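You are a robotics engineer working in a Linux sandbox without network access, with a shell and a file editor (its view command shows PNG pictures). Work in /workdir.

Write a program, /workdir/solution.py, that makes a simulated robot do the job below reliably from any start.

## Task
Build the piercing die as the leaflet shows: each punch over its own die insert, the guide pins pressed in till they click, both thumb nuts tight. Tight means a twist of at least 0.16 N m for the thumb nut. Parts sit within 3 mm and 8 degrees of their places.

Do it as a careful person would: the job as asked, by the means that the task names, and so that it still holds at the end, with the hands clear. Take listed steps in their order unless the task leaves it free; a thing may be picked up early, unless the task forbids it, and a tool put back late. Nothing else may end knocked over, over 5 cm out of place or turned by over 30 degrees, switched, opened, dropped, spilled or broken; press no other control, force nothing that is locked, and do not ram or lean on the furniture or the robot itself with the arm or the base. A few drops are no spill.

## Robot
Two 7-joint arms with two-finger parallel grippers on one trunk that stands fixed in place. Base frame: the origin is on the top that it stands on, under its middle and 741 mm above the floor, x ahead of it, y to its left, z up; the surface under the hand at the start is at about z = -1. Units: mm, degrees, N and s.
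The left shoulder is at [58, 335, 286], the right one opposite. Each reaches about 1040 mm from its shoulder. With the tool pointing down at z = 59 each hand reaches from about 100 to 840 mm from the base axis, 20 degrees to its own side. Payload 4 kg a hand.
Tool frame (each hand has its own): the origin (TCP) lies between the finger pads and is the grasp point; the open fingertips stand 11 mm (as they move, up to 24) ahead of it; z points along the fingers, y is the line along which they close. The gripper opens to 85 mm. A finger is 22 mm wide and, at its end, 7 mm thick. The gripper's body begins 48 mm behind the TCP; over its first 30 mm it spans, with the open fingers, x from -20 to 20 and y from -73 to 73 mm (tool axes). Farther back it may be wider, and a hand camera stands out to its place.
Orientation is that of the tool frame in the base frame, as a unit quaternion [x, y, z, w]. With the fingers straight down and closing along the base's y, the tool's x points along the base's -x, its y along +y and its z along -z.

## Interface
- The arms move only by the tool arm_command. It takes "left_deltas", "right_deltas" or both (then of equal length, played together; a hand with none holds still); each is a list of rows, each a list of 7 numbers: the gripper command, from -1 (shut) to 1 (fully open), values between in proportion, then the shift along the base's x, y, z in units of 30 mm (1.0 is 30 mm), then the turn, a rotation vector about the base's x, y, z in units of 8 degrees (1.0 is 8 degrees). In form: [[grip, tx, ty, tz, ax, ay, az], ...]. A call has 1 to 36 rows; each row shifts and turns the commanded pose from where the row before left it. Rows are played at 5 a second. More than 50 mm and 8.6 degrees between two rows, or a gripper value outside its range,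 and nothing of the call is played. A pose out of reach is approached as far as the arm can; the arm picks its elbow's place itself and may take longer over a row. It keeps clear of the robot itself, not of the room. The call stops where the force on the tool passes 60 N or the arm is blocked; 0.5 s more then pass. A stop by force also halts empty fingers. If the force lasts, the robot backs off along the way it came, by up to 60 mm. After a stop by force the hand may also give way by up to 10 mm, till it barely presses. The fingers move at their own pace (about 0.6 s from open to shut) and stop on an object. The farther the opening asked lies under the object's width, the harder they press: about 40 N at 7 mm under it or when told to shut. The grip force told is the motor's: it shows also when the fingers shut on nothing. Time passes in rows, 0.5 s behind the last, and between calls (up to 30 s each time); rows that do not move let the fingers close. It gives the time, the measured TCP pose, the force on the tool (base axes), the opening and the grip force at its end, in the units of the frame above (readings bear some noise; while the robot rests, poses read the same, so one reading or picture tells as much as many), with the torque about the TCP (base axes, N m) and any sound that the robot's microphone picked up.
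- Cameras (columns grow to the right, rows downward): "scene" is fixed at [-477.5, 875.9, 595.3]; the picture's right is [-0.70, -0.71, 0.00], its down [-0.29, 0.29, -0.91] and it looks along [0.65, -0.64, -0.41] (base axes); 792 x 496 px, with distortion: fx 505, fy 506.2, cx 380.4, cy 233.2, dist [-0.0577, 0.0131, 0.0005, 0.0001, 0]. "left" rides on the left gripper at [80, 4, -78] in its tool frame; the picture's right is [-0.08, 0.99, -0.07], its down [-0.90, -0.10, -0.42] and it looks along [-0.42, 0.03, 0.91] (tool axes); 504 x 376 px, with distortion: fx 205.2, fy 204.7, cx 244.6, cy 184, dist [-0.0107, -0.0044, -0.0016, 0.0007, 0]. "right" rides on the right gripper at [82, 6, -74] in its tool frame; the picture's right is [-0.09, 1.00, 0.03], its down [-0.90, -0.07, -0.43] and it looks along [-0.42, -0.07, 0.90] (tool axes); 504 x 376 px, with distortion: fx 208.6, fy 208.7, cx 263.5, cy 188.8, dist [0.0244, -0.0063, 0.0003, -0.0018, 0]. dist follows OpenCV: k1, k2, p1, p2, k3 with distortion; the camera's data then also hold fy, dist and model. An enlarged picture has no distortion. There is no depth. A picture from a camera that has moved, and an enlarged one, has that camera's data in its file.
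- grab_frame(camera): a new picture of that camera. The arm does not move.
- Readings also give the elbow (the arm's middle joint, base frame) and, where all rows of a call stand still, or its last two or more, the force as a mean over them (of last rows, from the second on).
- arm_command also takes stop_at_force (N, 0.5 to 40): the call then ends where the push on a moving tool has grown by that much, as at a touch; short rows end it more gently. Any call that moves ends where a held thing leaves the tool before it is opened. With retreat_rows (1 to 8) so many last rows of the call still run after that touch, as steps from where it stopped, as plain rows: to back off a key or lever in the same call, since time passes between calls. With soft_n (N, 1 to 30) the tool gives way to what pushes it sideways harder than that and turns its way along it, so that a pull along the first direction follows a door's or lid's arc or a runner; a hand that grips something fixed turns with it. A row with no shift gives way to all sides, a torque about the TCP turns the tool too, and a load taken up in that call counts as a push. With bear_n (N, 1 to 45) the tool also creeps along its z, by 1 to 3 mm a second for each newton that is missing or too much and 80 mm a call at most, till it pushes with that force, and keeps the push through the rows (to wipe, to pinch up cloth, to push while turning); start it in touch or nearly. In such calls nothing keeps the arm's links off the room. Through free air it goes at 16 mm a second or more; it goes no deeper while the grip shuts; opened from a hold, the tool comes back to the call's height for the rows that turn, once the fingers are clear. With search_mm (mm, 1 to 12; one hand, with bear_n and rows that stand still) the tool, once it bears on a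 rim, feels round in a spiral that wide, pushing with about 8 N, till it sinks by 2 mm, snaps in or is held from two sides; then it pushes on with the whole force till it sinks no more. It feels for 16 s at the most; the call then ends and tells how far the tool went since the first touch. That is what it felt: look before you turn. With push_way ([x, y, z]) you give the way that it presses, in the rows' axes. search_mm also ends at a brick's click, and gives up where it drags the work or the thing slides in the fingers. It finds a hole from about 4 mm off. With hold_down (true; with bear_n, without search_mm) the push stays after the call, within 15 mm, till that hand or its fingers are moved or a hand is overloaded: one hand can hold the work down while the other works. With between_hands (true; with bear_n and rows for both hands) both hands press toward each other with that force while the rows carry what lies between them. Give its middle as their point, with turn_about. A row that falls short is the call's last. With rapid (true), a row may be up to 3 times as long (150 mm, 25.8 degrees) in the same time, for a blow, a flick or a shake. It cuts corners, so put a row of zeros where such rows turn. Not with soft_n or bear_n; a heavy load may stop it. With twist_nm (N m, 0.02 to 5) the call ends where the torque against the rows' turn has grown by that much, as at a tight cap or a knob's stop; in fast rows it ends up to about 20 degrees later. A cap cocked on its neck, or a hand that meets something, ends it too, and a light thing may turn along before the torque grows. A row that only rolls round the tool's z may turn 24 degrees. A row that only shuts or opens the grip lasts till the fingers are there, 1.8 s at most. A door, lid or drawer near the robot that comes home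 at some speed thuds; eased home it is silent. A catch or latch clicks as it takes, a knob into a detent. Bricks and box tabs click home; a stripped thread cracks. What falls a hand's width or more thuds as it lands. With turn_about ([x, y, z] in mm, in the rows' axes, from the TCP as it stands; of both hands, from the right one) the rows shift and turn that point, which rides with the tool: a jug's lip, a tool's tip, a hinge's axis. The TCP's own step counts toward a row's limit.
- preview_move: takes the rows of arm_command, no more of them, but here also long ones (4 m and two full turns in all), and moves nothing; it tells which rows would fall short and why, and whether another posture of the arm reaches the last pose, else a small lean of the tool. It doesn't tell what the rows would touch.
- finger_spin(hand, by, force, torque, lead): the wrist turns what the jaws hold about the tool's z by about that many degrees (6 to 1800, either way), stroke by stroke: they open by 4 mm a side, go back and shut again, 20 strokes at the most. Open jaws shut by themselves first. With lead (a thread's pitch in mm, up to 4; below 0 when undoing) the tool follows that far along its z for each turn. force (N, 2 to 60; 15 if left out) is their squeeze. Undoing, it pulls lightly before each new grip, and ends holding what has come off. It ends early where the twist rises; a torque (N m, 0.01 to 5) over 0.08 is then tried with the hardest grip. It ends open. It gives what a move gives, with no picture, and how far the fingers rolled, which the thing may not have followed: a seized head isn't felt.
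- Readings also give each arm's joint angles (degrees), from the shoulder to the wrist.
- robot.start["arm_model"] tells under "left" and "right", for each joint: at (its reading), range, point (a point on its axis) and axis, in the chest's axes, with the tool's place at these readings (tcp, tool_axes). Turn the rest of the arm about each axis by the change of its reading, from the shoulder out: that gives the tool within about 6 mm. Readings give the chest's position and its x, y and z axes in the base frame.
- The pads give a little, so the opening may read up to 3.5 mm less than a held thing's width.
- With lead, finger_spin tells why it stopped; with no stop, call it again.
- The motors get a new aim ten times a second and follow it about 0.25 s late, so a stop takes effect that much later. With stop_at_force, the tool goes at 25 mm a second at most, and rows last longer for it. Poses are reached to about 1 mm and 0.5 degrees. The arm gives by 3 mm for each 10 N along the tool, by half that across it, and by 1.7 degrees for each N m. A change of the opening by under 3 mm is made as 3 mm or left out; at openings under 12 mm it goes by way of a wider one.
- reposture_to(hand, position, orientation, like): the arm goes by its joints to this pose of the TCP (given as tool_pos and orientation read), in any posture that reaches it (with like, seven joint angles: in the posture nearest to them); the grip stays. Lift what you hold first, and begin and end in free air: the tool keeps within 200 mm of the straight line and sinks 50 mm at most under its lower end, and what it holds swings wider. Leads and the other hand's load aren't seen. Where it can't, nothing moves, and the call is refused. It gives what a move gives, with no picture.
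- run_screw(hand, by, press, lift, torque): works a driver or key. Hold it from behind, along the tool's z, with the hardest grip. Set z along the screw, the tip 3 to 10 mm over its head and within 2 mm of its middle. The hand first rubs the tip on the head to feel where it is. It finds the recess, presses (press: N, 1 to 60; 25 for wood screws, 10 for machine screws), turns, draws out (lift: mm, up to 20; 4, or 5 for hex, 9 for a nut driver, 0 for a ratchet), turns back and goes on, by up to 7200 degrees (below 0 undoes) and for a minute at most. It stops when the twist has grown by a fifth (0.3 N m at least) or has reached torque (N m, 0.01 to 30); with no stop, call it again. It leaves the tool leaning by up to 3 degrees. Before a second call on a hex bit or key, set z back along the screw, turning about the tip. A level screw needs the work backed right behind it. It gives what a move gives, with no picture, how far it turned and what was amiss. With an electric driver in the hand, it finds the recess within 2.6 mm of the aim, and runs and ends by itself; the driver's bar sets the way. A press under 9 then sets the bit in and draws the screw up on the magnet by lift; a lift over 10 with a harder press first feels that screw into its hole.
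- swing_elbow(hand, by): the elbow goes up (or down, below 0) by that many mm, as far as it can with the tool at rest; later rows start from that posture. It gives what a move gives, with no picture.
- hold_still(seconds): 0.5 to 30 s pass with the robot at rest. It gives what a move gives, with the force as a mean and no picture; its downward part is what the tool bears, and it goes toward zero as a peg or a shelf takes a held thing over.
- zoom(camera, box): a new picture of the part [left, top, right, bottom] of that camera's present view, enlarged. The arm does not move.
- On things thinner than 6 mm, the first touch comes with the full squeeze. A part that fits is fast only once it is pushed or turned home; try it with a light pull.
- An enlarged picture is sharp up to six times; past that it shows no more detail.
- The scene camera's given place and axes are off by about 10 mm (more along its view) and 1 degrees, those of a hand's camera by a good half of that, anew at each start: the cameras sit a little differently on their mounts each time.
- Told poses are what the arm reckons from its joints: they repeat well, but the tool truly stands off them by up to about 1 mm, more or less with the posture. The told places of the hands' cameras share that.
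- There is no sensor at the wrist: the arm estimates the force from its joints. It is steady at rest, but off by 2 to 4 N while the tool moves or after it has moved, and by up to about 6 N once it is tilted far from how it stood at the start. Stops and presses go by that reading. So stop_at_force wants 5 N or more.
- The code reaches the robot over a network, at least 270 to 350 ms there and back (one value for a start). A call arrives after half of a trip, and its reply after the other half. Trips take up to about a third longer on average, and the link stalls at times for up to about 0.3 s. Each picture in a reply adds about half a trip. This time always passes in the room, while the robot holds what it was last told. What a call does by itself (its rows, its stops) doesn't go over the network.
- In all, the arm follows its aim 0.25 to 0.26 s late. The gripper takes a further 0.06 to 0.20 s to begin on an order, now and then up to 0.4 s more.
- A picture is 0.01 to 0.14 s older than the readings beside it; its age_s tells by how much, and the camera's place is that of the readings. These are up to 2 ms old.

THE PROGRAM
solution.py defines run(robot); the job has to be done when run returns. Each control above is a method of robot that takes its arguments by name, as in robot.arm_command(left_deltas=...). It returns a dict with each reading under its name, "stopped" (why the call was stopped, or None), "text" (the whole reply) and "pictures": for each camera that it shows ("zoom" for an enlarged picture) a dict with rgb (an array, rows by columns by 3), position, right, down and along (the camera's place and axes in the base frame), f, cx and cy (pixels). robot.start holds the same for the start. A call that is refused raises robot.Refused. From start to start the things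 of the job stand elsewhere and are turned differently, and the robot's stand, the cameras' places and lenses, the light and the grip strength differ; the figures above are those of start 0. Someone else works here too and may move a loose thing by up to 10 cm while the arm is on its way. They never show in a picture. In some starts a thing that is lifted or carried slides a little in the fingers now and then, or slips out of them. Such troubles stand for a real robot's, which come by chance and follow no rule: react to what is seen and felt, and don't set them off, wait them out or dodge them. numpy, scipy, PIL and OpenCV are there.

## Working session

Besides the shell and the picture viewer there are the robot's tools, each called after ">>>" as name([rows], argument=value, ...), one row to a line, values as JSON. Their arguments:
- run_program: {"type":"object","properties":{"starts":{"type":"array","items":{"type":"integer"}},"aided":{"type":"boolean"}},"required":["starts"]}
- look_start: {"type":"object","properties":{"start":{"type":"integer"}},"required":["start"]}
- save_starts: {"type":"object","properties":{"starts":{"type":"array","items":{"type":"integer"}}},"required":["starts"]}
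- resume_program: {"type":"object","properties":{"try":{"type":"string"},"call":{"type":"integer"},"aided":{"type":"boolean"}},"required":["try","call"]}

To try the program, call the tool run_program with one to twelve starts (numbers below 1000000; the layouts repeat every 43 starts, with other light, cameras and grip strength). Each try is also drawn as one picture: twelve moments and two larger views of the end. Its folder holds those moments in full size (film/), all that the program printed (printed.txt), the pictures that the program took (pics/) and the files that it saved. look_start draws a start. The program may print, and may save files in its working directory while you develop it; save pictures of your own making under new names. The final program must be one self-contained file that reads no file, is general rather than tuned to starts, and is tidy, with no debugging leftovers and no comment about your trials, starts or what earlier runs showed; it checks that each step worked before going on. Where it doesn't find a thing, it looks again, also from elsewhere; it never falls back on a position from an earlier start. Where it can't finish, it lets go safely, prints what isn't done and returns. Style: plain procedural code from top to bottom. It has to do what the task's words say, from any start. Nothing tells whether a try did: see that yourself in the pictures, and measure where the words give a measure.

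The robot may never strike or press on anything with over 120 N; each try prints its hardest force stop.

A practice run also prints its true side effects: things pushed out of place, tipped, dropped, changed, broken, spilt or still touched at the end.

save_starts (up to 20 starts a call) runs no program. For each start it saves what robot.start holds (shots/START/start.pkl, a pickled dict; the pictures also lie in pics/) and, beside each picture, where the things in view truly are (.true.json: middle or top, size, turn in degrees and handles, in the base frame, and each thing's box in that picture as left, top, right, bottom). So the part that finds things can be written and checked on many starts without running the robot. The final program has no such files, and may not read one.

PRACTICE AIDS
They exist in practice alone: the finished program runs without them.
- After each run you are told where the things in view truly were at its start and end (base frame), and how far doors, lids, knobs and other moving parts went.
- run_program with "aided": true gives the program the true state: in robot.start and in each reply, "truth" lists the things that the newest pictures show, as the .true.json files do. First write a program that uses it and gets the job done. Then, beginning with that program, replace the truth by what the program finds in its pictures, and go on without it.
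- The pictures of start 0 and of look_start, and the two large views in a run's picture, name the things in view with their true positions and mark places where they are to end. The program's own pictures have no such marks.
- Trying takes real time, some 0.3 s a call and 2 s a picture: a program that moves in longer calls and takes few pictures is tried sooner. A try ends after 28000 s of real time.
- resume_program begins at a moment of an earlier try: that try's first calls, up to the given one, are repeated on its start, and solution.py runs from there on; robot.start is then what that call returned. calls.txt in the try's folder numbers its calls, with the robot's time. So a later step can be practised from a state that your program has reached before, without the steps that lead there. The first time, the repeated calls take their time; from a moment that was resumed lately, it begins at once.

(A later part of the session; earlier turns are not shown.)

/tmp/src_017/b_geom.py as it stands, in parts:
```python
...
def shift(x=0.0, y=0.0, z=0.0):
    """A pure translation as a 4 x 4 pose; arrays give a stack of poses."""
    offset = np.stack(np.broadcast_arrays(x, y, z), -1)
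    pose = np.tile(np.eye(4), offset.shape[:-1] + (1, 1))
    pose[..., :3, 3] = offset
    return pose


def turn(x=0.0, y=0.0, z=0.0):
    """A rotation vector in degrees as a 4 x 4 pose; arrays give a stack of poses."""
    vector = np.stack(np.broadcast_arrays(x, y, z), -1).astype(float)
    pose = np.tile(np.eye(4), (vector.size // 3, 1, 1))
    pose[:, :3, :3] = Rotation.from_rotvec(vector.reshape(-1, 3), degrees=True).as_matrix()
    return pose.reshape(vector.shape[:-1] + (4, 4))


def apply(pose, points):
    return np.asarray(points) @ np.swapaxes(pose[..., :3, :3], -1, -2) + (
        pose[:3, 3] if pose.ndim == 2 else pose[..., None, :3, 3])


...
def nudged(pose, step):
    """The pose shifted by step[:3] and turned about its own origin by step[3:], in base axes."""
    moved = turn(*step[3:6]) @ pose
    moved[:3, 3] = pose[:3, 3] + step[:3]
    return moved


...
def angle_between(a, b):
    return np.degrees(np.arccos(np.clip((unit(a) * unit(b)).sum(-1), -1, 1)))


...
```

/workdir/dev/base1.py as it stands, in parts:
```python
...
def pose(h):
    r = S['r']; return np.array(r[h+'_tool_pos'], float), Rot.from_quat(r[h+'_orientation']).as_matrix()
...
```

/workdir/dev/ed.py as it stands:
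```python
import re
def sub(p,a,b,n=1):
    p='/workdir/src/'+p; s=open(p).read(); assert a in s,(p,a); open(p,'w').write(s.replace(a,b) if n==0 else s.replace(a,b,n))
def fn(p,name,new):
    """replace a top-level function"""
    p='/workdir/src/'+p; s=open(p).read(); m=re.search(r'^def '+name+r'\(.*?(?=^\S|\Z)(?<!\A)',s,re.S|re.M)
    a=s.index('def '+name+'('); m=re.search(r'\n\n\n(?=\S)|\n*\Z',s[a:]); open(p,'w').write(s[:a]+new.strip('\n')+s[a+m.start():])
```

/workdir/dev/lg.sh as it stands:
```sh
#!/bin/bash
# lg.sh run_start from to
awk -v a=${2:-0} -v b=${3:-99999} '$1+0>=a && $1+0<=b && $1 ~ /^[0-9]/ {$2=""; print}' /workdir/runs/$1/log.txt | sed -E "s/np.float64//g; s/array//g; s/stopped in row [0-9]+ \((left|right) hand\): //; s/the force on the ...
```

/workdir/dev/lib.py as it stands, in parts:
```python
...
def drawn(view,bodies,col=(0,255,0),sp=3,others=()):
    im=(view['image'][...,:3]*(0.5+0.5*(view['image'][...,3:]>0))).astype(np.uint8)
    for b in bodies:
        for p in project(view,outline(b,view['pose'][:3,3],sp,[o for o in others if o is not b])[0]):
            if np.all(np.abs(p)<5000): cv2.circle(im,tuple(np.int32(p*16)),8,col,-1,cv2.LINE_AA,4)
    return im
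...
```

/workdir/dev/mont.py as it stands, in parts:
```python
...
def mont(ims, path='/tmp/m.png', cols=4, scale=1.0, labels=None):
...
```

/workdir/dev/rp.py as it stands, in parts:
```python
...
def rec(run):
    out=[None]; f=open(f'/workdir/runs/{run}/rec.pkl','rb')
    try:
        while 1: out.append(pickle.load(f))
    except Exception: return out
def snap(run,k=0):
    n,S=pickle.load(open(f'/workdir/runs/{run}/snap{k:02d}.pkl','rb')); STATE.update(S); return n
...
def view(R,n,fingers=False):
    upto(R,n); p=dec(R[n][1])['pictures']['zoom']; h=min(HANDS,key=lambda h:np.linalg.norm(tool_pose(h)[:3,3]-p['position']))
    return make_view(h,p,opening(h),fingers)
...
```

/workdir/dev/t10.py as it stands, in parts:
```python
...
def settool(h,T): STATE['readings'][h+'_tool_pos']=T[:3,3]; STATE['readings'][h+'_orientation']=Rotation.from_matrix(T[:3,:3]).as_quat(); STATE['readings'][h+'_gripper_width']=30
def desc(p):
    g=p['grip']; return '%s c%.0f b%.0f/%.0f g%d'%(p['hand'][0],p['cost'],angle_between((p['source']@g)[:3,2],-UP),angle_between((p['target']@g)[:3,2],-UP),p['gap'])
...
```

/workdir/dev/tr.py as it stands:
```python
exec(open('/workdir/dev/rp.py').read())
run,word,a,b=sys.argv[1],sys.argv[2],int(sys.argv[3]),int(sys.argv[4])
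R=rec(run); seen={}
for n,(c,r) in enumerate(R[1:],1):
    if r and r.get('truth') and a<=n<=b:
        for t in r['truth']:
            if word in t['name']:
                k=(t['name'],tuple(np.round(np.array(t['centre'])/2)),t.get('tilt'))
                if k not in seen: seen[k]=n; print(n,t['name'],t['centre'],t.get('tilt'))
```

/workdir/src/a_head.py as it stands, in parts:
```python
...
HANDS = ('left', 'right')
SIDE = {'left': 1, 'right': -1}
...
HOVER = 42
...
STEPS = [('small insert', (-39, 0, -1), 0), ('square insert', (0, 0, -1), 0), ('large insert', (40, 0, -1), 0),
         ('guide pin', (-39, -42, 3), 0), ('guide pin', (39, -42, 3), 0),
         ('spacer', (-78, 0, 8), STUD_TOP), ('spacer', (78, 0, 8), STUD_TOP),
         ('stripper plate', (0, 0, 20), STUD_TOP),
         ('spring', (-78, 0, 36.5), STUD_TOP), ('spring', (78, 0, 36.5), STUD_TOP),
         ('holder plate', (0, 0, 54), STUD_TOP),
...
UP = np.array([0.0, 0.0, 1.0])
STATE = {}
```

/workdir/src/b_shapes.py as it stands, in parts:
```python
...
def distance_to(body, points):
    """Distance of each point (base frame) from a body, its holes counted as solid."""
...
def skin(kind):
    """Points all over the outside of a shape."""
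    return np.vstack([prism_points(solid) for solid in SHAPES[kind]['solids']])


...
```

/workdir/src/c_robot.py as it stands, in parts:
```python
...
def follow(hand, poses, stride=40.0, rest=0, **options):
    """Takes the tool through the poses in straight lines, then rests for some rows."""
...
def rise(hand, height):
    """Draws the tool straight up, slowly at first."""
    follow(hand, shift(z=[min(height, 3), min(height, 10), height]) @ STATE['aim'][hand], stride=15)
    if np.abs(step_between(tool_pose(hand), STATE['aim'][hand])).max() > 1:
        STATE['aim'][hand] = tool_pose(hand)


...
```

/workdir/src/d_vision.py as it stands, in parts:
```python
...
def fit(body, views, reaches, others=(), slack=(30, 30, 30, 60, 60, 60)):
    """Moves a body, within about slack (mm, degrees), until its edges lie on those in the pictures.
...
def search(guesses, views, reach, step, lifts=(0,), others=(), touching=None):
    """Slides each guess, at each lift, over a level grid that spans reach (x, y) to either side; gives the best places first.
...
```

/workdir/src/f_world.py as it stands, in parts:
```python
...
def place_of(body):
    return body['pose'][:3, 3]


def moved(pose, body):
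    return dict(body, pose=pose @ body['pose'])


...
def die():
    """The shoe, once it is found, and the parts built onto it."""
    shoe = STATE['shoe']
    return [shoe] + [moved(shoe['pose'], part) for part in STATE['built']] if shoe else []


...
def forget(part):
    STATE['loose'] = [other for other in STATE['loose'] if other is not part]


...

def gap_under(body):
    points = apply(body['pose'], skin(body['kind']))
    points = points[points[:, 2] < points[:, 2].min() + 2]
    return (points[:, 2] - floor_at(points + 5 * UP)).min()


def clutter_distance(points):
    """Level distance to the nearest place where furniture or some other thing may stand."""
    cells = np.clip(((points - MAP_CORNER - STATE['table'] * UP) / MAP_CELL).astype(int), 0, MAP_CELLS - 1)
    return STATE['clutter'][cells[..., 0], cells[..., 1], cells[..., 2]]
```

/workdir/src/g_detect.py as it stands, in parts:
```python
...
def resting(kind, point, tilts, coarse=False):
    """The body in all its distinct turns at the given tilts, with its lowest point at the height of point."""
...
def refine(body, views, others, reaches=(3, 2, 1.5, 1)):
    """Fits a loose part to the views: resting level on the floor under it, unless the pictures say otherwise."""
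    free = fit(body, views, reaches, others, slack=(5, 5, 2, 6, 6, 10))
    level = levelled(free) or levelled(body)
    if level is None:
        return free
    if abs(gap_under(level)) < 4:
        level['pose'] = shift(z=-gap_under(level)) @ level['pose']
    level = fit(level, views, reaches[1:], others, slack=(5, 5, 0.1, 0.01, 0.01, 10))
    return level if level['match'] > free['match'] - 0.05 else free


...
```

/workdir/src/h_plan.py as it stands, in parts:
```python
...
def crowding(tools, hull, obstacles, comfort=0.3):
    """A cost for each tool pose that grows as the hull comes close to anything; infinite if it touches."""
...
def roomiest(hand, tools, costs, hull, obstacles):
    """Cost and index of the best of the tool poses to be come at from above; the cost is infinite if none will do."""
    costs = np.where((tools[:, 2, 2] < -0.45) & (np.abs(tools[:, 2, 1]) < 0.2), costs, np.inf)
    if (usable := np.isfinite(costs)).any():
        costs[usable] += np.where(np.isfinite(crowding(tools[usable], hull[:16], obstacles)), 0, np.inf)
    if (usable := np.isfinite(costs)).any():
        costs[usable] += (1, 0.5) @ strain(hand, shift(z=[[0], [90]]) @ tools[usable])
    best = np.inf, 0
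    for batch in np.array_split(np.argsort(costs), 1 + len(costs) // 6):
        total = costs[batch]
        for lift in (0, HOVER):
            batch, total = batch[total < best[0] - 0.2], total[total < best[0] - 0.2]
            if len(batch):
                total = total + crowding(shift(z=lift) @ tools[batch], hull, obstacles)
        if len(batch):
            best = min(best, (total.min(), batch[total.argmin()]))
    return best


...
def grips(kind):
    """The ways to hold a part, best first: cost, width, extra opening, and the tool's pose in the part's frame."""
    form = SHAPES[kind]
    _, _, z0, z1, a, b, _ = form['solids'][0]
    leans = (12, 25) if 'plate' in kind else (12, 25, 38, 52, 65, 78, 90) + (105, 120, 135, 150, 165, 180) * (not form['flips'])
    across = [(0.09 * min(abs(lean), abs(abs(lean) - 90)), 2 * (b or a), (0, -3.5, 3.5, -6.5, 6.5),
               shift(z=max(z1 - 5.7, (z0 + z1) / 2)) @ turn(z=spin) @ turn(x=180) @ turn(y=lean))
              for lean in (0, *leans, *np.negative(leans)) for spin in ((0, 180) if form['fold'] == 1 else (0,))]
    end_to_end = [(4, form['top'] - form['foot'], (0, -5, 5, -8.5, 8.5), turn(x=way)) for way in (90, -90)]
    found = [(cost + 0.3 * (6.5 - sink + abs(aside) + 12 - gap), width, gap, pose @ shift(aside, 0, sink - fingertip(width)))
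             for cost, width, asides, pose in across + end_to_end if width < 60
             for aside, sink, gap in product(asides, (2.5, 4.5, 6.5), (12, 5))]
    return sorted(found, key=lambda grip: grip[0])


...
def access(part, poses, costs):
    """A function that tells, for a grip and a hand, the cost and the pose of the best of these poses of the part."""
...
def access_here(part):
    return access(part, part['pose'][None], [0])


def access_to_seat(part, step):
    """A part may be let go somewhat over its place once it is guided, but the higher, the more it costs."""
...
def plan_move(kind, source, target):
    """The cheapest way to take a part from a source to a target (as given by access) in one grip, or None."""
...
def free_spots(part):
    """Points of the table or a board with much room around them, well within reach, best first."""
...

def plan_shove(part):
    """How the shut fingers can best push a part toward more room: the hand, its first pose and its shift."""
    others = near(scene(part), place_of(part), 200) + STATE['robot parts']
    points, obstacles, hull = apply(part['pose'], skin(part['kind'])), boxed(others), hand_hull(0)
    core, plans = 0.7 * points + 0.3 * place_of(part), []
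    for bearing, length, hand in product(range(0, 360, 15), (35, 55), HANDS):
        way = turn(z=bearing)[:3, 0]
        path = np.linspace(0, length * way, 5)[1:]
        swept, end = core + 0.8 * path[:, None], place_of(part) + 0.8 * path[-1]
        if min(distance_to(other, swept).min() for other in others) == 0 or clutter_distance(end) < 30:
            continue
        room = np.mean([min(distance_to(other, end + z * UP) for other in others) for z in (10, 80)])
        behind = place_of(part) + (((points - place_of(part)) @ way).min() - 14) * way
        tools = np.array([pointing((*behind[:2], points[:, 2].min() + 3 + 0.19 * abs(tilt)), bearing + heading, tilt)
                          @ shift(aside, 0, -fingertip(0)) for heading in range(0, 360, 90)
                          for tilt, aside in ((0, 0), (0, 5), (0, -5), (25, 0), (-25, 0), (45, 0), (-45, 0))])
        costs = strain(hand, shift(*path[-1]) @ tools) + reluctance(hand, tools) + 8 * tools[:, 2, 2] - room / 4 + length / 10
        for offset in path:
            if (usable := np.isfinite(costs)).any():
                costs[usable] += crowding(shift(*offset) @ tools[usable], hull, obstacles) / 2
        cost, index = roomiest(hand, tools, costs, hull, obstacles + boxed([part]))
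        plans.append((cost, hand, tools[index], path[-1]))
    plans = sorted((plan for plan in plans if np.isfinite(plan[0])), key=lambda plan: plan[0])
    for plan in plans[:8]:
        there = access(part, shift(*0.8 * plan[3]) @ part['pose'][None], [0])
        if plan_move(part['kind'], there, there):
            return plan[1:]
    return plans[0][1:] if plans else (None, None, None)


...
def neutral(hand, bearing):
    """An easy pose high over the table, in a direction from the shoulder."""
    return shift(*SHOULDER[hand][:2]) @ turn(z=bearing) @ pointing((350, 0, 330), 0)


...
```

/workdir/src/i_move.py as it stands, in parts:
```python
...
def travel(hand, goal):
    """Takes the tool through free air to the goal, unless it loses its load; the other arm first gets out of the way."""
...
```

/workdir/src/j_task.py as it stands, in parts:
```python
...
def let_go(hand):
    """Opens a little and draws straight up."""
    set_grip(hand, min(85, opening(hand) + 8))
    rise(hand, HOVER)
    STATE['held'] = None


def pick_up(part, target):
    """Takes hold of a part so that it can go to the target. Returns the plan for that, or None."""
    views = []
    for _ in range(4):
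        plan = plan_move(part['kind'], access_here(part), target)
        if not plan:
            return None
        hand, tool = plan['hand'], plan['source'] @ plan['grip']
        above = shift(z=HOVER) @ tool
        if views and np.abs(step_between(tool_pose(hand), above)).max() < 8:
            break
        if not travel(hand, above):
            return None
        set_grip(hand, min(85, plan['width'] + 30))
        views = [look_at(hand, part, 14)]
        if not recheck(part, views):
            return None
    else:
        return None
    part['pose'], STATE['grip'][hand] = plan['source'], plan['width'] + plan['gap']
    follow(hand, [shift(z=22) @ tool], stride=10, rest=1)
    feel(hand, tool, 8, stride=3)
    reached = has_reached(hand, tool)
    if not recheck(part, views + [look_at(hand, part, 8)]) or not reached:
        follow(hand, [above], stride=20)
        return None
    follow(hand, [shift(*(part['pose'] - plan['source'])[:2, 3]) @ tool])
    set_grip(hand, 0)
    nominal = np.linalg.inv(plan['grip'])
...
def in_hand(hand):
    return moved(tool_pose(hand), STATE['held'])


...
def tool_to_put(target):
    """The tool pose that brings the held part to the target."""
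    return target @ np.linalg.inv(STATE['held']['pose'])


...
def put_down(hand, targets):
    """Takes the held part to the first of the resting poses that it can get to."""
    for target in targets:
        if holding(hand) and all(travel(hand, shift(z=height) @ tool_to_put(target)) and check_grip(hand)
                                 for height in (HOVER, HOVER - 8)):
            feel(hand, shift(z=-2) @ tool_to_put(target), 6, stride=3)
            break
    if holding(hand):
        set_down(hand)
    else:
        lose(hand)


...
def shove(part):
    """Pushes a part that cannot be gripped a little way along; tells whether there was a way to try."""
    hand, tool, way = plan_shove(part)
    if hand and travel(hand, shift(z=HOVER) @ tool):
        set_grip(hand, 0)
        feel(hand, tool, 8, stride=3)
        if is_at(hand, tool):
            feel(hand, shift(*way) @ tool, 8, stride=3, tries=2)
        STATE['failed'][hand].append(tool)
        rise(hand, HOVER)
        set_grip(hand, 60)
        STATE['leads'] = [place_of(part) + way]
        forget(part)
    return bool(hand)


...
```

```bash
cd /workdir/dev; cat > /tmp/e1.py <<'EOF'
exec(open('/workdir/dev/ed.py').read())
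sub('f_world.py','''def gap_under(body):''','''def is_overhung(tools):
    """Whether the post's foot, which juts out over the table, is in the way up from the tool pose(s)."""
    return distance_to(STATE['robot parts'][0], tools[..., :3, 3] * (1, 1, 0) + 94 * UP) < 45


def over(tools, height):
    """The tool pose(s) raised by a height: straight up, but at first along the fingers where they are overhung."""
    back = min(height, HOVER) * is_overhung(tools) / tools[..., 2, 2]
    return shift(back * tools[..., 0, 2], back * tools[..., 1, 2], height) @ tools


def gap_under(body):''')
sub('c_robot.py','''    """Draws the tool straight up, slowly at first."""
    follow(hand, shift(z=[min(height, 3), min(height, 10), height]) @ STATE['aim'][hand], stride=15)''','''    """Draws the tool up, slowly at first."""
    follow(hand, [over(STATE['aim'][hand], min(height, stage)) for stage in (3, 10, np.inf)], stride=15)''')
sub('h_plan.py','''        for lift in (0, HOVER):''','''        for lift in (0, HOVER, 2 * HOVER) if is_overhung(tools[batch]).any() else (0, HOVER):''')
sub('h_plan.py','crowding(shift(z=lift) @ tools[batch], hull','crowding(over(tools[batch], lift), hull')
sub('j_task.py','above = shift(z=HOVER) @ tool','above = over(tool, HOVER)')
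sub('j_task.py','follow(hand, [shift(z=22) @ tool], stride=10','follow(hand, [over(tool, 22)], stride=10')
sub('j_task.py','travel(hand, shift(z=height) @ tool_to_put(target))','travel(hand, over(tool_to_put(target), height))')
sub('j_task.py','if hand and travel(hand, shift(z=HOVER) @ tool):','if hand and travel(hand, over(tool, HOVER)):')
sub('j_task.py','"""Opens a little and draws straight up."""','"""Opens a little and draws back."""')
# shove must gain room
sub('h_plan.py','''def plan_shove(part):''','''def headroom(point, bodies):
    return np.mean([min(distance_to(body, point + z * UP) for body in bodies) for z in (10, 80)])


def plan_shove(part):''')
sub('h_plan.py','''        if min(distance_to(other, swept).min() for other in others) == 0 or clutter_distance(end) < 30:
            continue
        room = np.mean([min(distance_to(other, end + z * UP) for other in others) for z in (10, 80)])
''','''        room = headroom(end, others) - headroom(place_of(part), others)
        if room < 3 or min(distance_to(other, swept).min() for other in others) == 0 or clutter_distance(end) < 30:
            continue
''')
# grips
sub('h_plan.py','''               shift(z=max(z1 - 5.7, (z0 + z1) / 2)) @ turn(z=spin) @ turn(x=180) @ turn(y=lean))''',
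'''               shift(z=upper if abs(lean) <= 90 else z0 + z1 - upper) @ turn(z=spin) @ turn(x=180) @ turn(y=lean))''')
sub('h_plan.py','''    leans = (12, 25) if''','''    upper = max(z1 - 5.7, (z0 + z1) / 2)
    leans = (12, 25) if''')
# refine clamp
sub('g_detect.py','''    free = fit(body, views, reaches, others, slack=(5, 5, 2, 6, 6, 10))
''','''    free = fit(body, views, reaches, others, slack=(5, 5, 2, 6, 6, 10))
    if (sunk := STATE['table'] - apply(free['pose'], skin(body['kind']))[:, 2].min()) > 1:
        free = fit(moved(shift(z=sunk - 0.5), free), views, reaches[1:], others, slack=(5, 5, 0.1, 1, 1, 10))
''')
EOF
python /tmp/e1.py; grep -n "def fit" -A42 ../src/d_vision.py
```

```text
114:def fit(body, views, reaches, others=(), slack=(30, 30, 30, 60, 60, 60)):
115-    """Moves a body, within about slack (mm, degrees), until its edges lie on those in the pictures.
116-
117-    Each view may be off by the arm's small errors. The result tells which share of the edges was found (match) and
118-    how much edge was in view (length).
119-    """
120-    fitted, shiny = dict(body), body['kind'] == 'guide pin'
121-    spacing = float(np.clip(SHAPES[body['kind']]['extent'] / 35, 1.5, 5))
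122-    eyes = np.array([view['pose'][:3, 3] for view in views])
123-    give = np.r_[slack, np.full(3 * len(views), min(0.8, 0.02 + 0.002 * np.ptp(eyes, axis=0).max()))]
124-    drifts = np.zeros((len(views), 3))
125-    for reach in reaches:
126-        rows, hits = [np.diag(1 / give)], [[]]
127-        offsets = [np.r_[step_between(fitted['pose'], body['pose']), -drifts.ravel()] / give]
128-        for k, view in enumerate(views):
129-            points, ways = outline(fitted, view['pose'][:3, 3], spacing, others)
130-            shown = in_view(view, points)
131-            if shown.any():
132-                block, offset, hit = edge_equations(view, points[shown] + drifts[k], ways[shown], reach,
133-                                                    fitted['pose'][:3, 3], shiny)
134-                rows.append(np.c_[block, block[:, :3] @ np.eye(3, drifts.size, 3 * k)])
135-                offsets.append(offset)
136-                hits.append(hit)
137-        rows, hits = np.vstack(rows), np.concatenate(hits)
138-        step = np.linalg.solve(rows.T @ rows, rows.T @ np.concatenate(offsets))
139-        drifts += step[6:].reshape(-1, 3)
140-        fitted.update(pose=nudged(fitted['pose'], step), length=len(hits) * spacing,
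141-                      match=hits.sum() / (len(hits) + 1) / (0.8 if shiny else 1))
142-    return fitted
143-
144-
145-def edge_maps(view, centre, half, pitch):
146-    """How well each of eight edge directions is borne out, as seen on the level plane through centre."""
147-    ticks = np.arange(-half, half + 1) * pitch
148-    pixels = sample(view, centre + np.stack([*np.meshgrid(ticks, ticks, indexing='ij'), np.zeros((len(ticks),) * 2)], -1))
149-    shades = cv2.GaussianBlur(brightness(pixels), (0, 0), 0.6)
150-    dy, dx = cv2.Sobel(shades, -1, 1, 0), cv2.Sobel(shades, -1, 0, 1)
151-    valid = cv2.erode(pixels[..., 3], np.ones((5, 5), np.uint8)) == 255
152-    cos2, sin2 = (dx * dx - dy * dy).sum(2) * valid, (2 * dx * dy).sum(2) * valid
153-    power = np.hypot(cos2, sin2) + 1e-9
154-    sure = power / (power + 0.15 ** 2) * np.sqrt(power / cv2.dilate(power, np.ones((3, 3), np.uint8)))
155-    maps = []
156-    for angle in np.radians(np.arange(0, 360, 45)):
```

```bash
cd /workdir/dev; cat > /tmp/e2.py <<'EOF'
exec(open('/workdir/dev/ed.py').read())
fn('h_plan.py','access_to_spot','''
def access_to_spot(part, seat, limit):
    """Access to a free spot to which a part can be moved, turned so that it can best go on to its seat; or None.

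    If the fingers would meet the table, the part may be let go just over it.
    """
    kind, source, best, lowest = part['kind'], access_here(part), None, limit
    for spot in free_spots(part):
        poses, costs = np.array([body['pose'] for body in resting(kind, spot + 0.5 * UP, (0, 90, 180), coarse=True)]), []
        for pose in poses:
            onward = seat and plan_move(kind, access(part, pose[None], [0]), seat)
            may_topple = pose[2, 2] > 0.5 and ('punch' in kind or 'pin' in kind)
            costs.append(40 * may_topple + (onward['cost'] if onward else (36 - 16 * pose[2, 2]) * bool(seat)))
        target = access(part, np.vstack([poses, shift(z=4) @ poses]), np.r_[costs, np.add(costs, 6)])
        plan = plan_move(kind, source, target)
        if plan and plan['cost'] < lowest:
            best, lowest = target, plan['cost']
        if best and lowest < 35:
            break
    return best
''')
EOF
python /tmp/e2.py
cat > t11.py <<'EOF'
"""planning-level simulation of odd orientations"""
from t10 import *
def setup(s,k):
    STATE.update(pickle.load(open(f'world{s}.pkl','rb'))); STATE['readings']={}; STATE['failed']={h:[] for h in HANDS}
    for h in HANDS: settool(h,neutral(h,60*SIDE[h]))
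    for step in STEPS[:k]:
        P=[p for p in STATE['loose'] if p['kind']==step[0]]
        if P: forget(P[0])
        STATE['built'].append(dict(kind=step[0],pose=shift(*step[1])))
def sim(part,step):
    out=[]; t=time.time(); kind=step[0]
    for i in range(5):
        seat=access_to_seat(part,step); p=plan_move(kind,access_here(part),seat); g=None
        if not p or p['cost']>27: g=access_to_spot(part,seat,p['cost']-2 if p else np.inf)
        if g:
            q=plan_move(kind,access_here(part),g); part['pose']=q['target']; d=gap_under(part); part['pose']=shift(z=-d)@part['pose']
            out.append('via t%d +%.0f %s'%(round(angle_between(q['target'][:3,2],UP)),d,desc(q)))
        elif p: out.append(desc(p)); break
        else:
            h,tool,way=plan_shove(part); out.append('SHOVE %s'%way)
            if not h: break
            part['pose']=shift(*0.8*way)@part['pose']
    return ' > '.join(out)+' %.0fs'%(time.time()-t)
if __name__=='__main__':
  s=int(sys.argv[1])
  for k in (0,1,2,3,5,8,11,12,13,14,17):
    step=STEPS[k]
    for tilt in (90,180):
        setup(s,k); part=[p for p in STATE['loose'] if p['kind']==step[0]][0]
        R=resting(step[0],free_spots(part)[1],(tilt,),coarse=True)
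        if R: part['pose']=nudged(R[0]['pose'],np.r_[0,0,0,0,0,np.random.uniform(0,360)]); print(step[0],tilt,sim(part,step),flush=True)
EOF
(python t11.py 100 > /tmp/a.txt &  python t11.py 109 > /tmp/b.txt; wait); cat /tmp/a.txt /tmp/b.txt
```

```text
Still running in the background as job /tmp/bash_jobs.1000/00e33b575da4 (pid 7293).
```

```bash
cat /tmp/a.txt /tmp/b.txt
```

```text
small insert 90 via t0 +0 l c17 b52/38 g12 > r c5 b0/0 g12 17s
small insert 180 via t90 +0 l c32 b45/45 g12 > l c26 b52/38 g12 50s
square insert 90 via t0 +0 r c18 b38/52 g12 > r c7 b0/0 g12 10s
square insert 180 via t90 +0 r c33 b60/30 g12 > r c27 b38/52 g12 18s
large insert 90 l c17 b38/52 g5 3s
large insert 180 via t90 +0 l c25 b45/45 g12 > l c16 b38/52 g5 37s
guide pin 90 via t90 +0 r c23 b0/0 g12 > l c20 b52/38 g12 56s
guide pin 180 via t90 +4 l c44 b45/45 g12 > l c20 b52/38 g12 71s
spacer 90 r c8 b38/52 g12 8s
spring 90 r c7 b38/52 g12 4s
small punch 90 r c13 b38/52 g12 6s
small punch 180 via t90 +4 r c45 b60/30 g12 > r c14 b38/52 g12 74s
square punch 90 l c13 b38/52 g12 2s
square punch 180 via t180 +0 r c63 b30/30 g12 > via t90 +4 l c33 b60/30 g12 > r c12 b38/52 g12 52s
large punch 90 r c15 b38/52 g12 5s
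large punch 180 via t90 +4 l c34 b45/45 g12 > l c10 b38/52 g12 41s
collar 90 r c11 b38/52 g12 6s
thumb nut 90 via t0 +4 r c22 b38/52 g12 > l c2 b0/0 g12 40s
small insert 90 via t90 +0 l c23 b0/0 g12 > l c24 b52/38 g12 20s
small insert 180 via t90 +0 l c31 b60/30 g12 > r c26 b52/38 g12 33s
square insert 90 via t90 +0 l c23 b0/0 g12 > l c20 b52/38 g5 10s
square insert 180 via t90 +0 l c32 b60/30 g12 > r c21 b52/38 g5 17s
large insert 90 l c16 b38/52 g5 4s
large insert 180 via t90 +0 r c27 b60/30 g12 > l c17 b38/52 g5 23s
guide pin 90 l c25 b38/52 g12 4s
guide pin 180 via t90 +4 r c35 b60/30 g12 > l c17 b52/38 g12 69s
spacer 90 l c8 b38/52 g12 9s
spring 90 l c8 b38/52 g12 5s
small punch 90 via t90 +0 l c16 b0/0 g12 > r c13 b38/52 g12 29s
small punch 180 via t90 +4 l c34 b60/30 g12 > l c13 b38/52 g12 45s
square punch 90 l c12 b38/52 g12 2s
square punch 180 via t90 +4 r c35 b60/30 g12 > r c13 b38/52 g12 36s
large punch 90 l c26 b38/52 g12 7s
large punch 180 via t90 +4 l c32 b60/30 g12 > l c11 b38/52 g12 47s
collar 90 r c10 b38/52 g12 6s
```

```bash
sleep 200; tail -n 2 /tmp/a.txt /tmp/b.txt; ps aux | grep t11 | head
```

```text
==> /tmp/a.txt <==
collar 90 r c11 b38/52 g12 6s
thumb nut 90 via t0 +4 r c22 b38/52 g12 > l c2 b0/0 g12 40s

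==> /tmp/b.txt <==
collar 90 r c10 b38/52 g12 6s
thumb nut 90 via t90 +0 l c39 b0/0 g12 > via t90 +0 l c39 b0/0 g12 > via t90 +0 l c39 b0/0 g12 > via t90 +0 l c39 b0/0 g12 > via t90 +0 l c39 b0/0 g12 274s
agent     7442  0.0  0.0   4320  2660 ?        S    10:05   0:00 grep t11
```

```bash
cd /workdir/dev; pkill -f t11.py; cat > /tmp/e2.py <<'EOF'
exec(open('/workdir/dev/ed.py').read())
fn('h_plan.py','access_to_spot','''
def access_to_rests(part, poses, costs):
    """If the fingers would meet the table, a part may be let go just over it."""
    return access(part, np.vstack([poses, shift(z=4) @ poses]), np.r_[costs, np.add(costs, 6)])


def rests_at(part, spot, seat):
    """The poses in which a part can rest on a spot, and the cost from each to the seat, if need be by way of another."""
    kind, poses, costs = part['kind'], [], []
    for tilt in (0, 90, 180) if part['pose'][2, 2] < -0.3 else (0, 90):
        stopover = poses and access_to_rests(part, poses, 5 + np.array(costs) / 2)
        for body in resting(kind, spot + 0.5 * UP, [tilt], coarse=True):
            here = access(part, body['pose'][None], [0])
            onward = plan_move(kind, here, seat) or stopover and plan_move(kind, stopover, here) if seat else dict(cost=0)
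            may_topple = tilt == 0 and ('punch' in kind or 'pin' in kind)
            if onward:
                poses.append(body['pose'])
                costs.append(onward['cost'] + 40 * may_topple)
    return poses, costs


def access_to_spot(part, seat, limit):
    """Access to a free spot to which a part can be moved, turned so that it can best go on to its seat; or None."""
    here, best, lowest = access_here(part), None, limit
    for spot in free_spots(part):
        poses, costs = rests_at(part, spot, seat)
        plan = poses and plan_move(part['kind'], access_to_rests(part, poses, costs), here)
        if plan and plan['cost'] < lowest:
            best, lowest = dict(part, pose=plan['source']), plan['cost']
        if best and lowest < 40:
            break
    return best and access_to_rests(part, [shift(z=0.5 - gap_under(best)) @ best['pose']], [0])
''')
EOF
python /tmp/e2.py
sed -i 's/for k in (0,1,2,3,5,8,11,12,13,14,17):/for k in [int(a) for a in sys.argv[2:]] or (0,1,2,3,5,8,11,12,13,14,17):/' t11.py
(timeout 560 python t11.py 100 17 3 0 12 > /tmp/a.txt &  timeout 560 python t11.py 109 17 3 1 11 > /tmp/b.txt; wait); cat /tmp/a.txt /tmp/b.txt
```

```text
thumb nut 90 via t0 +0 r c12 b38/52 g12 > l c3 b0/0 g12 24s
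thumb nut 180 via t90 +4 r c31 b30/60 g12 > via t0 +0 r c11 b38/52 g12 > l c3 b0/0 g12 90s
guide pin 90 via t90 +0 l c5 b0/0 g12 > l c20 b52/38 g12 28s
guide pin 180 via t180 +0 l c9 b30/30 g12 > via t90 +4 l c17 b60/30 g12 > l c20 b52/38 g12 87s
small insert 90 via t0 +0 r c11 b38/52 g12 > r c5 b0/0 g12 17s
small insert 180 via t90 +0 r c9 b60/30 g12 > via t0 +0 r c17 b52/38 g12 > r c5 b0/0 g12 47s
square punch 90 r c23 b38/52 g12 2s
square punch 180 via t180 +0 l c11 b30/30 g12 > via t90 +4 r c21 b60/30 g12 > r c12 b38/52 g12 34s
thumb nut 90 via t90 +0 l c4 b0/0 g12 > via t0 +0 l c10 b38/52 g12 > l c3 b0/0 g12 39s
thumb nut 180 via t90 +4 r c30 b30/60 g12 > via t0 +0 l c12 b38/52 g12 > l c3 b0/0 g12 85s
guide pin 90 r c25 b38/52 g12 4s
guide pin 180 via t90 +4 l c17 b60/30 g12 > r c20 b52/38 g12 28s
square insert 90 via t90 +0 l c4 b0/0 g12 > l c20 b52/38 g5 10s
square insert 180 via t90 +0 r c11 b60/30 g12 > via t0 +0 l c9 b38/52 g12 > l c5 b0/0 g12 19s
small punch 90 via t90 +0 l c4 b0/0 g12 > r c13 b38/52 g12 21s
small punch 180 via t90 +4 r c25 b60/30 g12 > l c15 b38/52 g12 23s
```

```bash
cd /workdir; dev/lg.sh 018_start1 455 500; python dev/tr.py 018_start1 stripper 455 520
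```

```text
455 recheck (v455) -> True <stripper plate [451.2 -442.4 19.1 t0.2 h82.7] m0.89/803>
457 . arm {saf8} [451.4 -443.0 35.8] F [0.4 -0.8 1.1] w 49.6
458 recheck (v455 v458) -> True <stripper plate [451.1 -442.4 19.0 t0.2 h82.7] m0.90/1515>
461 < pick_up -> <plan right c4.0 w38 gap12 grip[0.0 0.0 16.5 t180.0 h-0.0] target[277.9 -94.3 35.8 h98.6]>
465 check_grip right -> True <stripper plate [-0.2 -0.3 16.6 t179.8 h-0.2] m0.82/626>
466 shoe v466 True <shoe [279.1 -94.1 15.3 h98.8] m0.46/512>
468 check_grip right -> True <stripper plate [0.5 0.0 17.0 t179.9 h-0.2] m0.87/664>
469 shoe v469 True <shoe [270.7 -59.5 16.0 h98.6] m0.76/403>
473 check_grip right -> True <stripper plate [0.9 -0.2 16.6 t179.9 h-0.2] m0.85/667>
474 shoe v474 True <shoe [270.5 -58.1 16.1 h98.6] m0.50/483>
476 . arm {saf9} [270.3 -57.9 57.7] F [-0.6 2.1 -2.3] w 38.1
477 . arm {saf9} [270.5 -57.8 53.9] F [-2.2 1.2 2.4] w 38.1
480 shoe v480 True <shoe [276.0 -95.2 16.0 h98.6] m0.60/1054>
481 seen_in_place (stripper plate (0 0 20) 89) 1.2 -> None TRUE [37. -0. -1.] t3
481 < fit_part -> False cpu1
481 > seek
455 stripper plate [452.0, -443.0, 18.0] 0
461 stripper plate [451.0, -443.0, 61.0] 0
462 stripper plate [451.0, -442.0, 157.0] 0
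463 stripper plate [278.0, -94.0, 156.0] 0
464 stripper plate [278.0, -93.0, 134.0] 0
465 stripper plate [278.0, -94.0, 133.0] 0
467 stripper plate [280.0, -94.0, 113.0] 0
469 stripper plate [280.0, -94.0, 114.0] 0
470 stripper plate [280.0, -94.0, 157.0] 0
471 stripper plate [271.0, -59.0, 156.0] 0
472 stripper plate [271.0, -60.0, 114.0] 0
475 stripper plate [271.0, -58.0, 112.0] 0
476 stripper plate [271.0, -57.0, 40.0] 0
477 stripper plate [271.0, -57.0, 36.0] 0
478 stripper plate [271.0, -57.0, 35.0] 3
518 stripper plate [271.0, -56.0, 77.0] 3
519 stripper plate [272.0, -56.0, 157.0] 3
520 stripper plate [276.0, -94.0, 156.0] 0
```

```bash
cd /workdir; dev/lg.sh 018_start18 1028 1046; python dev/tr.py 018_start18 nut 1025 1050;  dev/lg.sh 018_start18 258 280; dev/lg.sh 018_start3 352 368
```

```text
1029 < pick_up -> <plan right c3.3 w29 gap12 grip[0.0 -0.0 19.4 t180.0 h-0.0] target[168.1 107.0 105.6 h70.8]>
1033 check_grip right -> True <thumb nut [0.3 0.1 20.5 t179.6 h-0.0] m0.50/121>
1034 shoe v1034 True <shoe [241.6 80.6 19.1 h160.6] m0.83/748>
1036 check_grip right -> True <thumb nut [-0.0 0.3 20.4 t179.7 h0.0] m0.48/123>
1037 shoe v1037 True <shoe [241.6 80.3 19.2 h160.6] m0.88/668>
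1038 > screw_on right (thumb nut (78 0 86.3) 89)
1039 . arm {saf6} [167.6 106.1 138.6] F [0.7 0.2 0.3] w 28.7 TOUCH
1040 . arm {saf6} [167.6 106.2 138.6] F [0.7 0.1 0.1] w 28.7 TOUCH
1041 . fin {'by': 1800 'torque': 0.25} [167.0 105.9 136.7] F [1.1 -1.2 0.9] w 0.0 heard: thud fingers rolled: 190.0 strokes: 2 stopped: the grip shut on nothing
1041 spin right 1 -> (the grip shut on nothing 190.0)
1041 < screw_on -> False
1041 > put_down right ([420.8 -22.1 8.0 h-60.0])
1043 < put_down -> None
1043 < fit_part -> False
1043 > seek
258 seen_in_place (large insert (40 0 -1) 0) 1.8 -> <large insert [40.0 -0.1 -0.7 t0.3 h0.0] m0.97/171> TRUE [-1. 0. 0.] t0
258 < fit_part -> True
258 > do_step (guide pin (-39 -42 3) 0)
258 > fit_part <guide pin [396.3 477.0 15.4 t90.0 h159.0] m0.77/606> (guide pin (-39 -42 3) 0) fn
264 recheck (v264) -> True <guide pin [397.9 474.7 15.4 t90.0 h159.7] m0.88/112>
266 . arm {saf8} [392.3 460.0 37.7] F [0.2 -1.0 -2.2] w 26.0
267 recheck (v264 v267) -> True <guide pin [397.8 474.7 15.4 t90.0 h160.2] m0.93/216>
270 < pick_up -> <plan right c25.3 w14 gap12 grip[-0.7 -0.0 26.5 t128.0 h-0.0] target[293.4 108.6 28.5 h-4.5]>
274 check_grip right -> True <guide pin [-0.9 0.2 27.7 t126.9 h0.0] m0.86/63>
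275 shoe v275 True <shoe [242.0 81.5 19.8 h160.3] m0.75/1428>
276 . arm {} [315.2 106.4 54.3] F [0.9 1.5 2.0] w 0.0 the held thing left the tool
276 travel right [315.5 106.2 54.8 t126.9 h-4.6] -> False
276 < line_up -> False
276 > put_down right ([397.9 474.7 15.4 t90.0 h160.2])
278 < put_down -> None
278 < fit_part -> False
278 > seek
353 shoe v353 True <shoe [268.2 -54.6 15.1 h169.6] m0.66/890>
354 seen_in_place (large insert (40 0 -1) 0) 7.0 -> <large insert [40.0 -0.2 -0.3 t0.3 h-0.0] m0.93/184> TRUE [-0. -0. 1.] t0
354 < fit_part -> True cpu1
354 > do_step (guide pin (-39 -42 3) 0)
354 > fit_part <guide pin [295.4 388.6 10.5 t90.0 h-147.5] m0.65/460> (guide pin (-39 -42 3) 0) fn
359 recheck (v359) -> True <guide pin [294.7 388.5 10.5 t90.0 h-146.9] m0.85/153>
361 . arm {saf8} [306.4 371.3 28.7] F [0.3 -2.1 2.7] w 25.9
362 recheck (v359 v362) -> True <guide pin [294.8 388.6 10.5 t90.0 h32.8] m0.85/297>
365 . arm {} [306.3 370.8 66.7] F [2.6 -4.1 1.2] w 0.0 the held thing left the tool
367 < pick_up -> None
367 < fit_part -> False
367 > seek
```

```bash
cd /workdir/dev; cat > /tmp/v.py <<'EOF'
exec(open('/workdir/dev/rp.py').read())
R=rec('018_start1'); snap('018_start1',7); ims=[]
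STATE['held']=dict(kind='stripper plate',pose=shift(0,0,16.6)@turn(x=180))
for n in (466,469,474):
    v=view(R,n); h=in_hand('right'); others=die()[1:]+[h]
    s=fit(STATE['shoe'],[v],(3,2,1.5,1,.7),others,slack=(5,5,1,.01,.01,3)); print(n,place_of(s),s['match'],s['length'],place_of(STATE['shoe']))
    ims.append(drawn(v,[s],others=others))
mont(ims,3)
EOF
python /tmp/v.py; cat mont.py
```

```text
466 [279.09 -94.08  15.23] 0.45674353945754664 519.769663271283 [277.89 -94.27  15.82]
469 [276.29 -94.95  16.35] 0.6717868902744697 676.0640375416688 [277.89 -94.27  15.82]
474 [276.07 -95.06  16.02] 0.7869252910599297 454.34411125112143 [277.89 -94.27  15.82]
import numpy as np, cv2
from PIL import Image
def mont(ims, path='/tmp/m.png', cols=4, scale=1.0, labels=None):
    ims=[np.ascontiguousarray(i) if i.ndim==3 else np.dstack([i]*3) for i in ims]
    if scale!=1: ims=[cv2.resize(i,None,fx=scale,fy=scale,interpolation=cv2.INTER_AREA if scale<1 else cv2.INTER_CUBIC) for i in ims]
    h=max(i.shape[0] for i in ims); w=max(i.shape[1] for i in ims)
    cols=min(cols,len(ims)); rows=(len(ims)+cols-1)//cols
    W=np.zeros((rows*h,cols*w,3),np.uint8)
    for k,i in enumerate(ims):
        i=i.copy()
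        if labels: cv2.putText(i,str(labels[k]),(3,13),0,0.45,(255,255,0),1,cv2.LINE_AA)
        W[k//cols*h:k//cols*h+i.shape[0],k%cols*w:k%cols*w+i.shape[1]]=i
    Image.fromarray(W).save(path)Traceback (most recent call last):
    format = EXTENSION[ext]
             ~~~~~~~~~^^^^^
KeyError: ''

The above exception was the direct cause of the following exception:

Traceback (most recent call last):
  File "/tmp/v.py", line 8, in <module>
    mont(ims,3)
    ~~~~^^^^^^^
  File "/workdir/dev/mont.py", line 13, in mont
    Image.fromarray(W).save(path)
    ~~~~~~~~~~~~~~~~~~~~~~~^^^^^^
ValueError: unknown file extension: 
```

View /tmp/m.png

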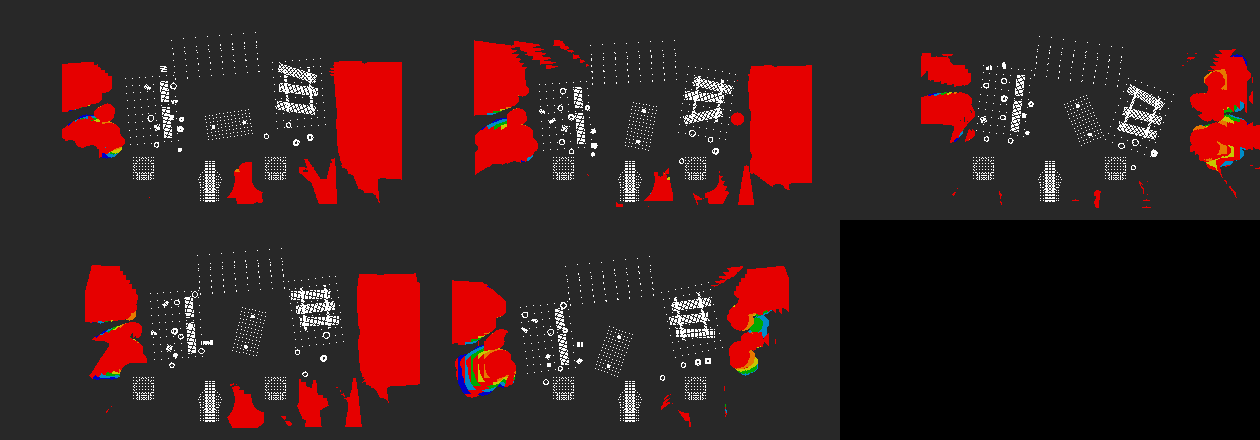

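```bash
cd /workdir/dev; sed -i 's/mont(ims,3)/mont(ims,cols=3)/' /tmp/v.py; python /tmp/v.py; W=140 ../dev/lg.sh 018_start1 395 454 | grep -i "shoe\|seen"; python tr.py 018_start1 shoe 0 999
```

```text
466 [279.09 -94.08  15.23] 0.45674353945754664 519.769663271283 [277.89 -94.27  15.82]
469 [276.29 -94.95  16.35] 0.6717868902744697 676.0640375416688 [277.89 -94.27  15.82]
474 [276.07 -95.06  16.02] 0.7869252910599297 454.34411125112143 [277.89 -94.27  15.82]
395 shoe v395 True <shoe [277.2 -94.7 16.3 h98.2] m0.72/1025>
396 seen_in_place (guide pin (39 -42 3) 0) 6.1 -> <guide pin [39.0 -42.0 4.2 t0.2 h0.0] m1.05/118> TRUE
413 shoe v413 True <shoe [276.0 -94.0 16.3 h98.5] m0.75/636>
416 shoe v416 True <shoe [276.0 -94.2 16.4 h98.5] m0.72/672>
422 shoe v422 True <shoe [275.8 -94.0 16.7 h98.6] m0.63/723>
423 seen_in_place (spacer (-78 0 8) 89) 1.2 -> <spacer [-77.8 0.2 8.3 t0.2 h-0.0] m0.93/196> TRUE [ 0. -0. 0.] t0
439 shoe v439 True <shoe [278.2 -94.7 15.8 h98.6] m0.67/1602>
442 shoe v442 True <shoe [278.1 -94.7 15.6 h98.6] m0.68/1668>
448 shoe v448 True <shoe [277.9 -94.3 15.8 h98.6] m0.66/1606>
449 seen_in_place (spacer (78 0 8) 89) 1.1 -> <spacer [77.6 -0.3 8.1 t0.4 h0.0] m0.87/196> TRUE [-0. 0. 0.] t0
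1 die shoe [276.0, -94.0, 49.0] 0
```

View /tmp/m.png

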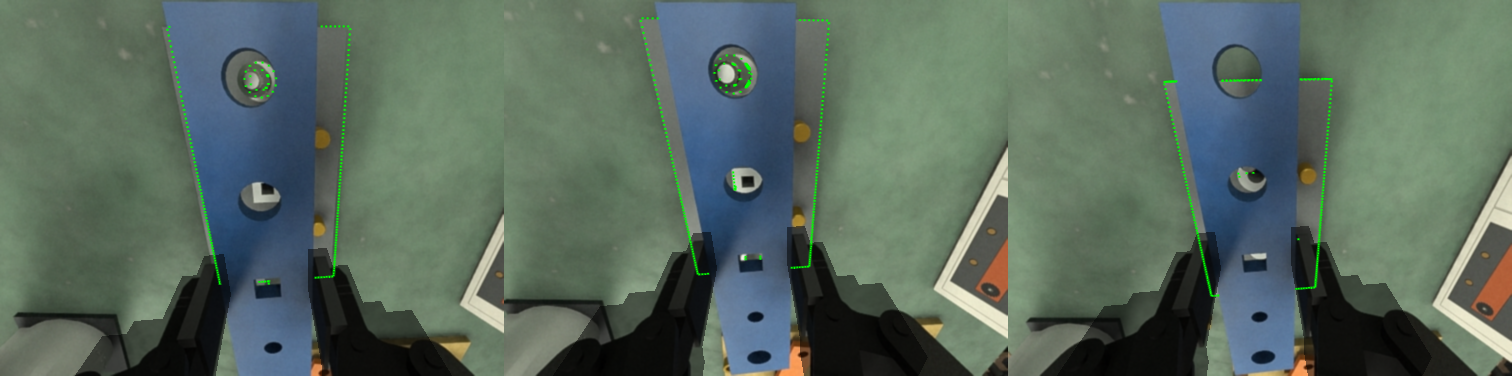

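```bash
cd /workdir/dev; cat > /tmp/n.py <<'EOF'
exec(open('/workdir/dev/rp.py').read())
import re
for run in sys.argv[1:]:
    L=open(f'/workdir/runs/{run}/log.txt').read().split('\n')
    for i,l in enumerate(L):
        if '> screw_on' in l:
            g=[x for x in L[:i] if 'check_grip' in x][-1]; s=[x for x in L[:i] if 'locate_shoe' in x][-1]
            gp=[float(a) for a in re.search(r'nut \[(\S+) (\S+) (\S+)',g).groups()]; sp=[float(a) for a in re.search(r'<shoe \[(\S+) (\S+) (\S+)',s).groups()]
            out=[]
            for x in L[i+1:i+14]:
                if '< screw_on' in x: out.append(x.split('->')[1]); break
                m=re.search(r'\} \[(\S+), (\S+), (\S+)\] F',x)
                if m: out.append('%.1f'%(float(m[3])-gp[2]-7-sp[2])+('(%s)'%re.search(r'rolled: (\d+)',x)[1] if 'rolled' in x else ''))
            print(run,l.split()[0],l.split()[4],gp,*out)
EOF
python /tmp/n.py $(cd ../runs; ls -d 01[2-9]* 020*); python tr.py 018_start9 nut 800 999;python tr.py 018_start18 nut 0 1999
```

```text
Traceback (most recent call last):
  File "/tmp/n.py", line 4, in <module>
    L=open(f'/workdir/runs/{run}/log.txt').read().split('\n')
      ~~~~^^^^^^^^^^^^^^^^^^^^^^^^^^^^^^^^
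FileNotFoundError: [Errno 2] No such file or directory: '/workdir/runs/013_start15/log.txt'
```

```bash
cd /workdir/dev; python /tmp/n.py $(cd ../runs; ls  01[2-9]*/log.txt 020*/log.txt | cut -d/ -f1); cat > /tmp/v.py <<'EOF'
exec(open('/workdir/dev/rp.py').read())
ims=[];lab=[]
for run,ns in (('018_start9',(817,856,859,869,878)),('018_start18',(1033,1036,1037))):
    R=rec(run); snap(run,18)
    for n in ns: ims.append(view(R,n)['image'][...,:3]); lab.append(run+' %d'%n)
mont(ims,cols=4,labels=lab,scale=.75)
EOF
python /tmp/v.py
```

```text
016_start12 938 right [-0.5, -0.1, 19.4] 91.9 91.9 89.9(950) 88.6(720) 87.8(476)  None  
016_start12 967 left [-0.1, 0.0, 19.8] 90.4 90.4 88.6(920) 86.1(900) 86.2(322)  None  
017_start12 746 right [0.7, 0.1, 20.1] 90.9 90.8
017_start15 1035 right [-0.2, -0.1, 17.7] 90.4 90.4
017_start7 814 left [-0.5, -0.2, 19.1] 91.1 91.1
018_start1 800 left [-1.2, -0.6, 21.1] 90.1 90.1 85.2(910) 79.4(900) 76.8(322)  True  
018_start1 875 left [-0.4, -0.4, 20.3] 92.3 92.2 87.0(950) 82.0(890) 79.6(502)  True  
018_start18 981 left [-0.5, 0.2, 20.9] 91.5 91.5 88.3(1030) 86.2(920) 85.7(193)  True  
018_start18 1038 right [-0.0, 0.3, 20.4] 92.0 92.0 90.1(190)  False  
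018_start18 1123 right [-0.5, -0.2, 20.9] 91.1 91.1 87.8(910) 84.5(890) 83.2(332)  True  
018_start3 820 right [-0.2, 0.3, 18.9] 90.7 90.7 87.7(890) 84.7(900) 83.5(361)  True  
018_start3 870 right [-0.0, 0.3, 21.5] 91.2 91.2 88.8(930) 87.1(720) 85.5(501)  True  
018_start9 781 left [-0.0, 0.2, 16.1] 90.8 90.8 88.1(1030) 86.2(920) 85.8(193)  True  
018_start9 871 left [0.3, -0.0, 19.8] 87.5 87.4 85.4(1020) 84.0(900) 83.0(476)  True  
019_start9 871 left [0.7, 0.1, 20.0] 88.2 88.2 86.1(1020) 84.0(900) 83.3(502)  True  
020_start9 832 left [-0.4, 0.0, 19.8] 90.7 90.7 88.6(1020) 86.9(900) 86.2(219)  True  
```

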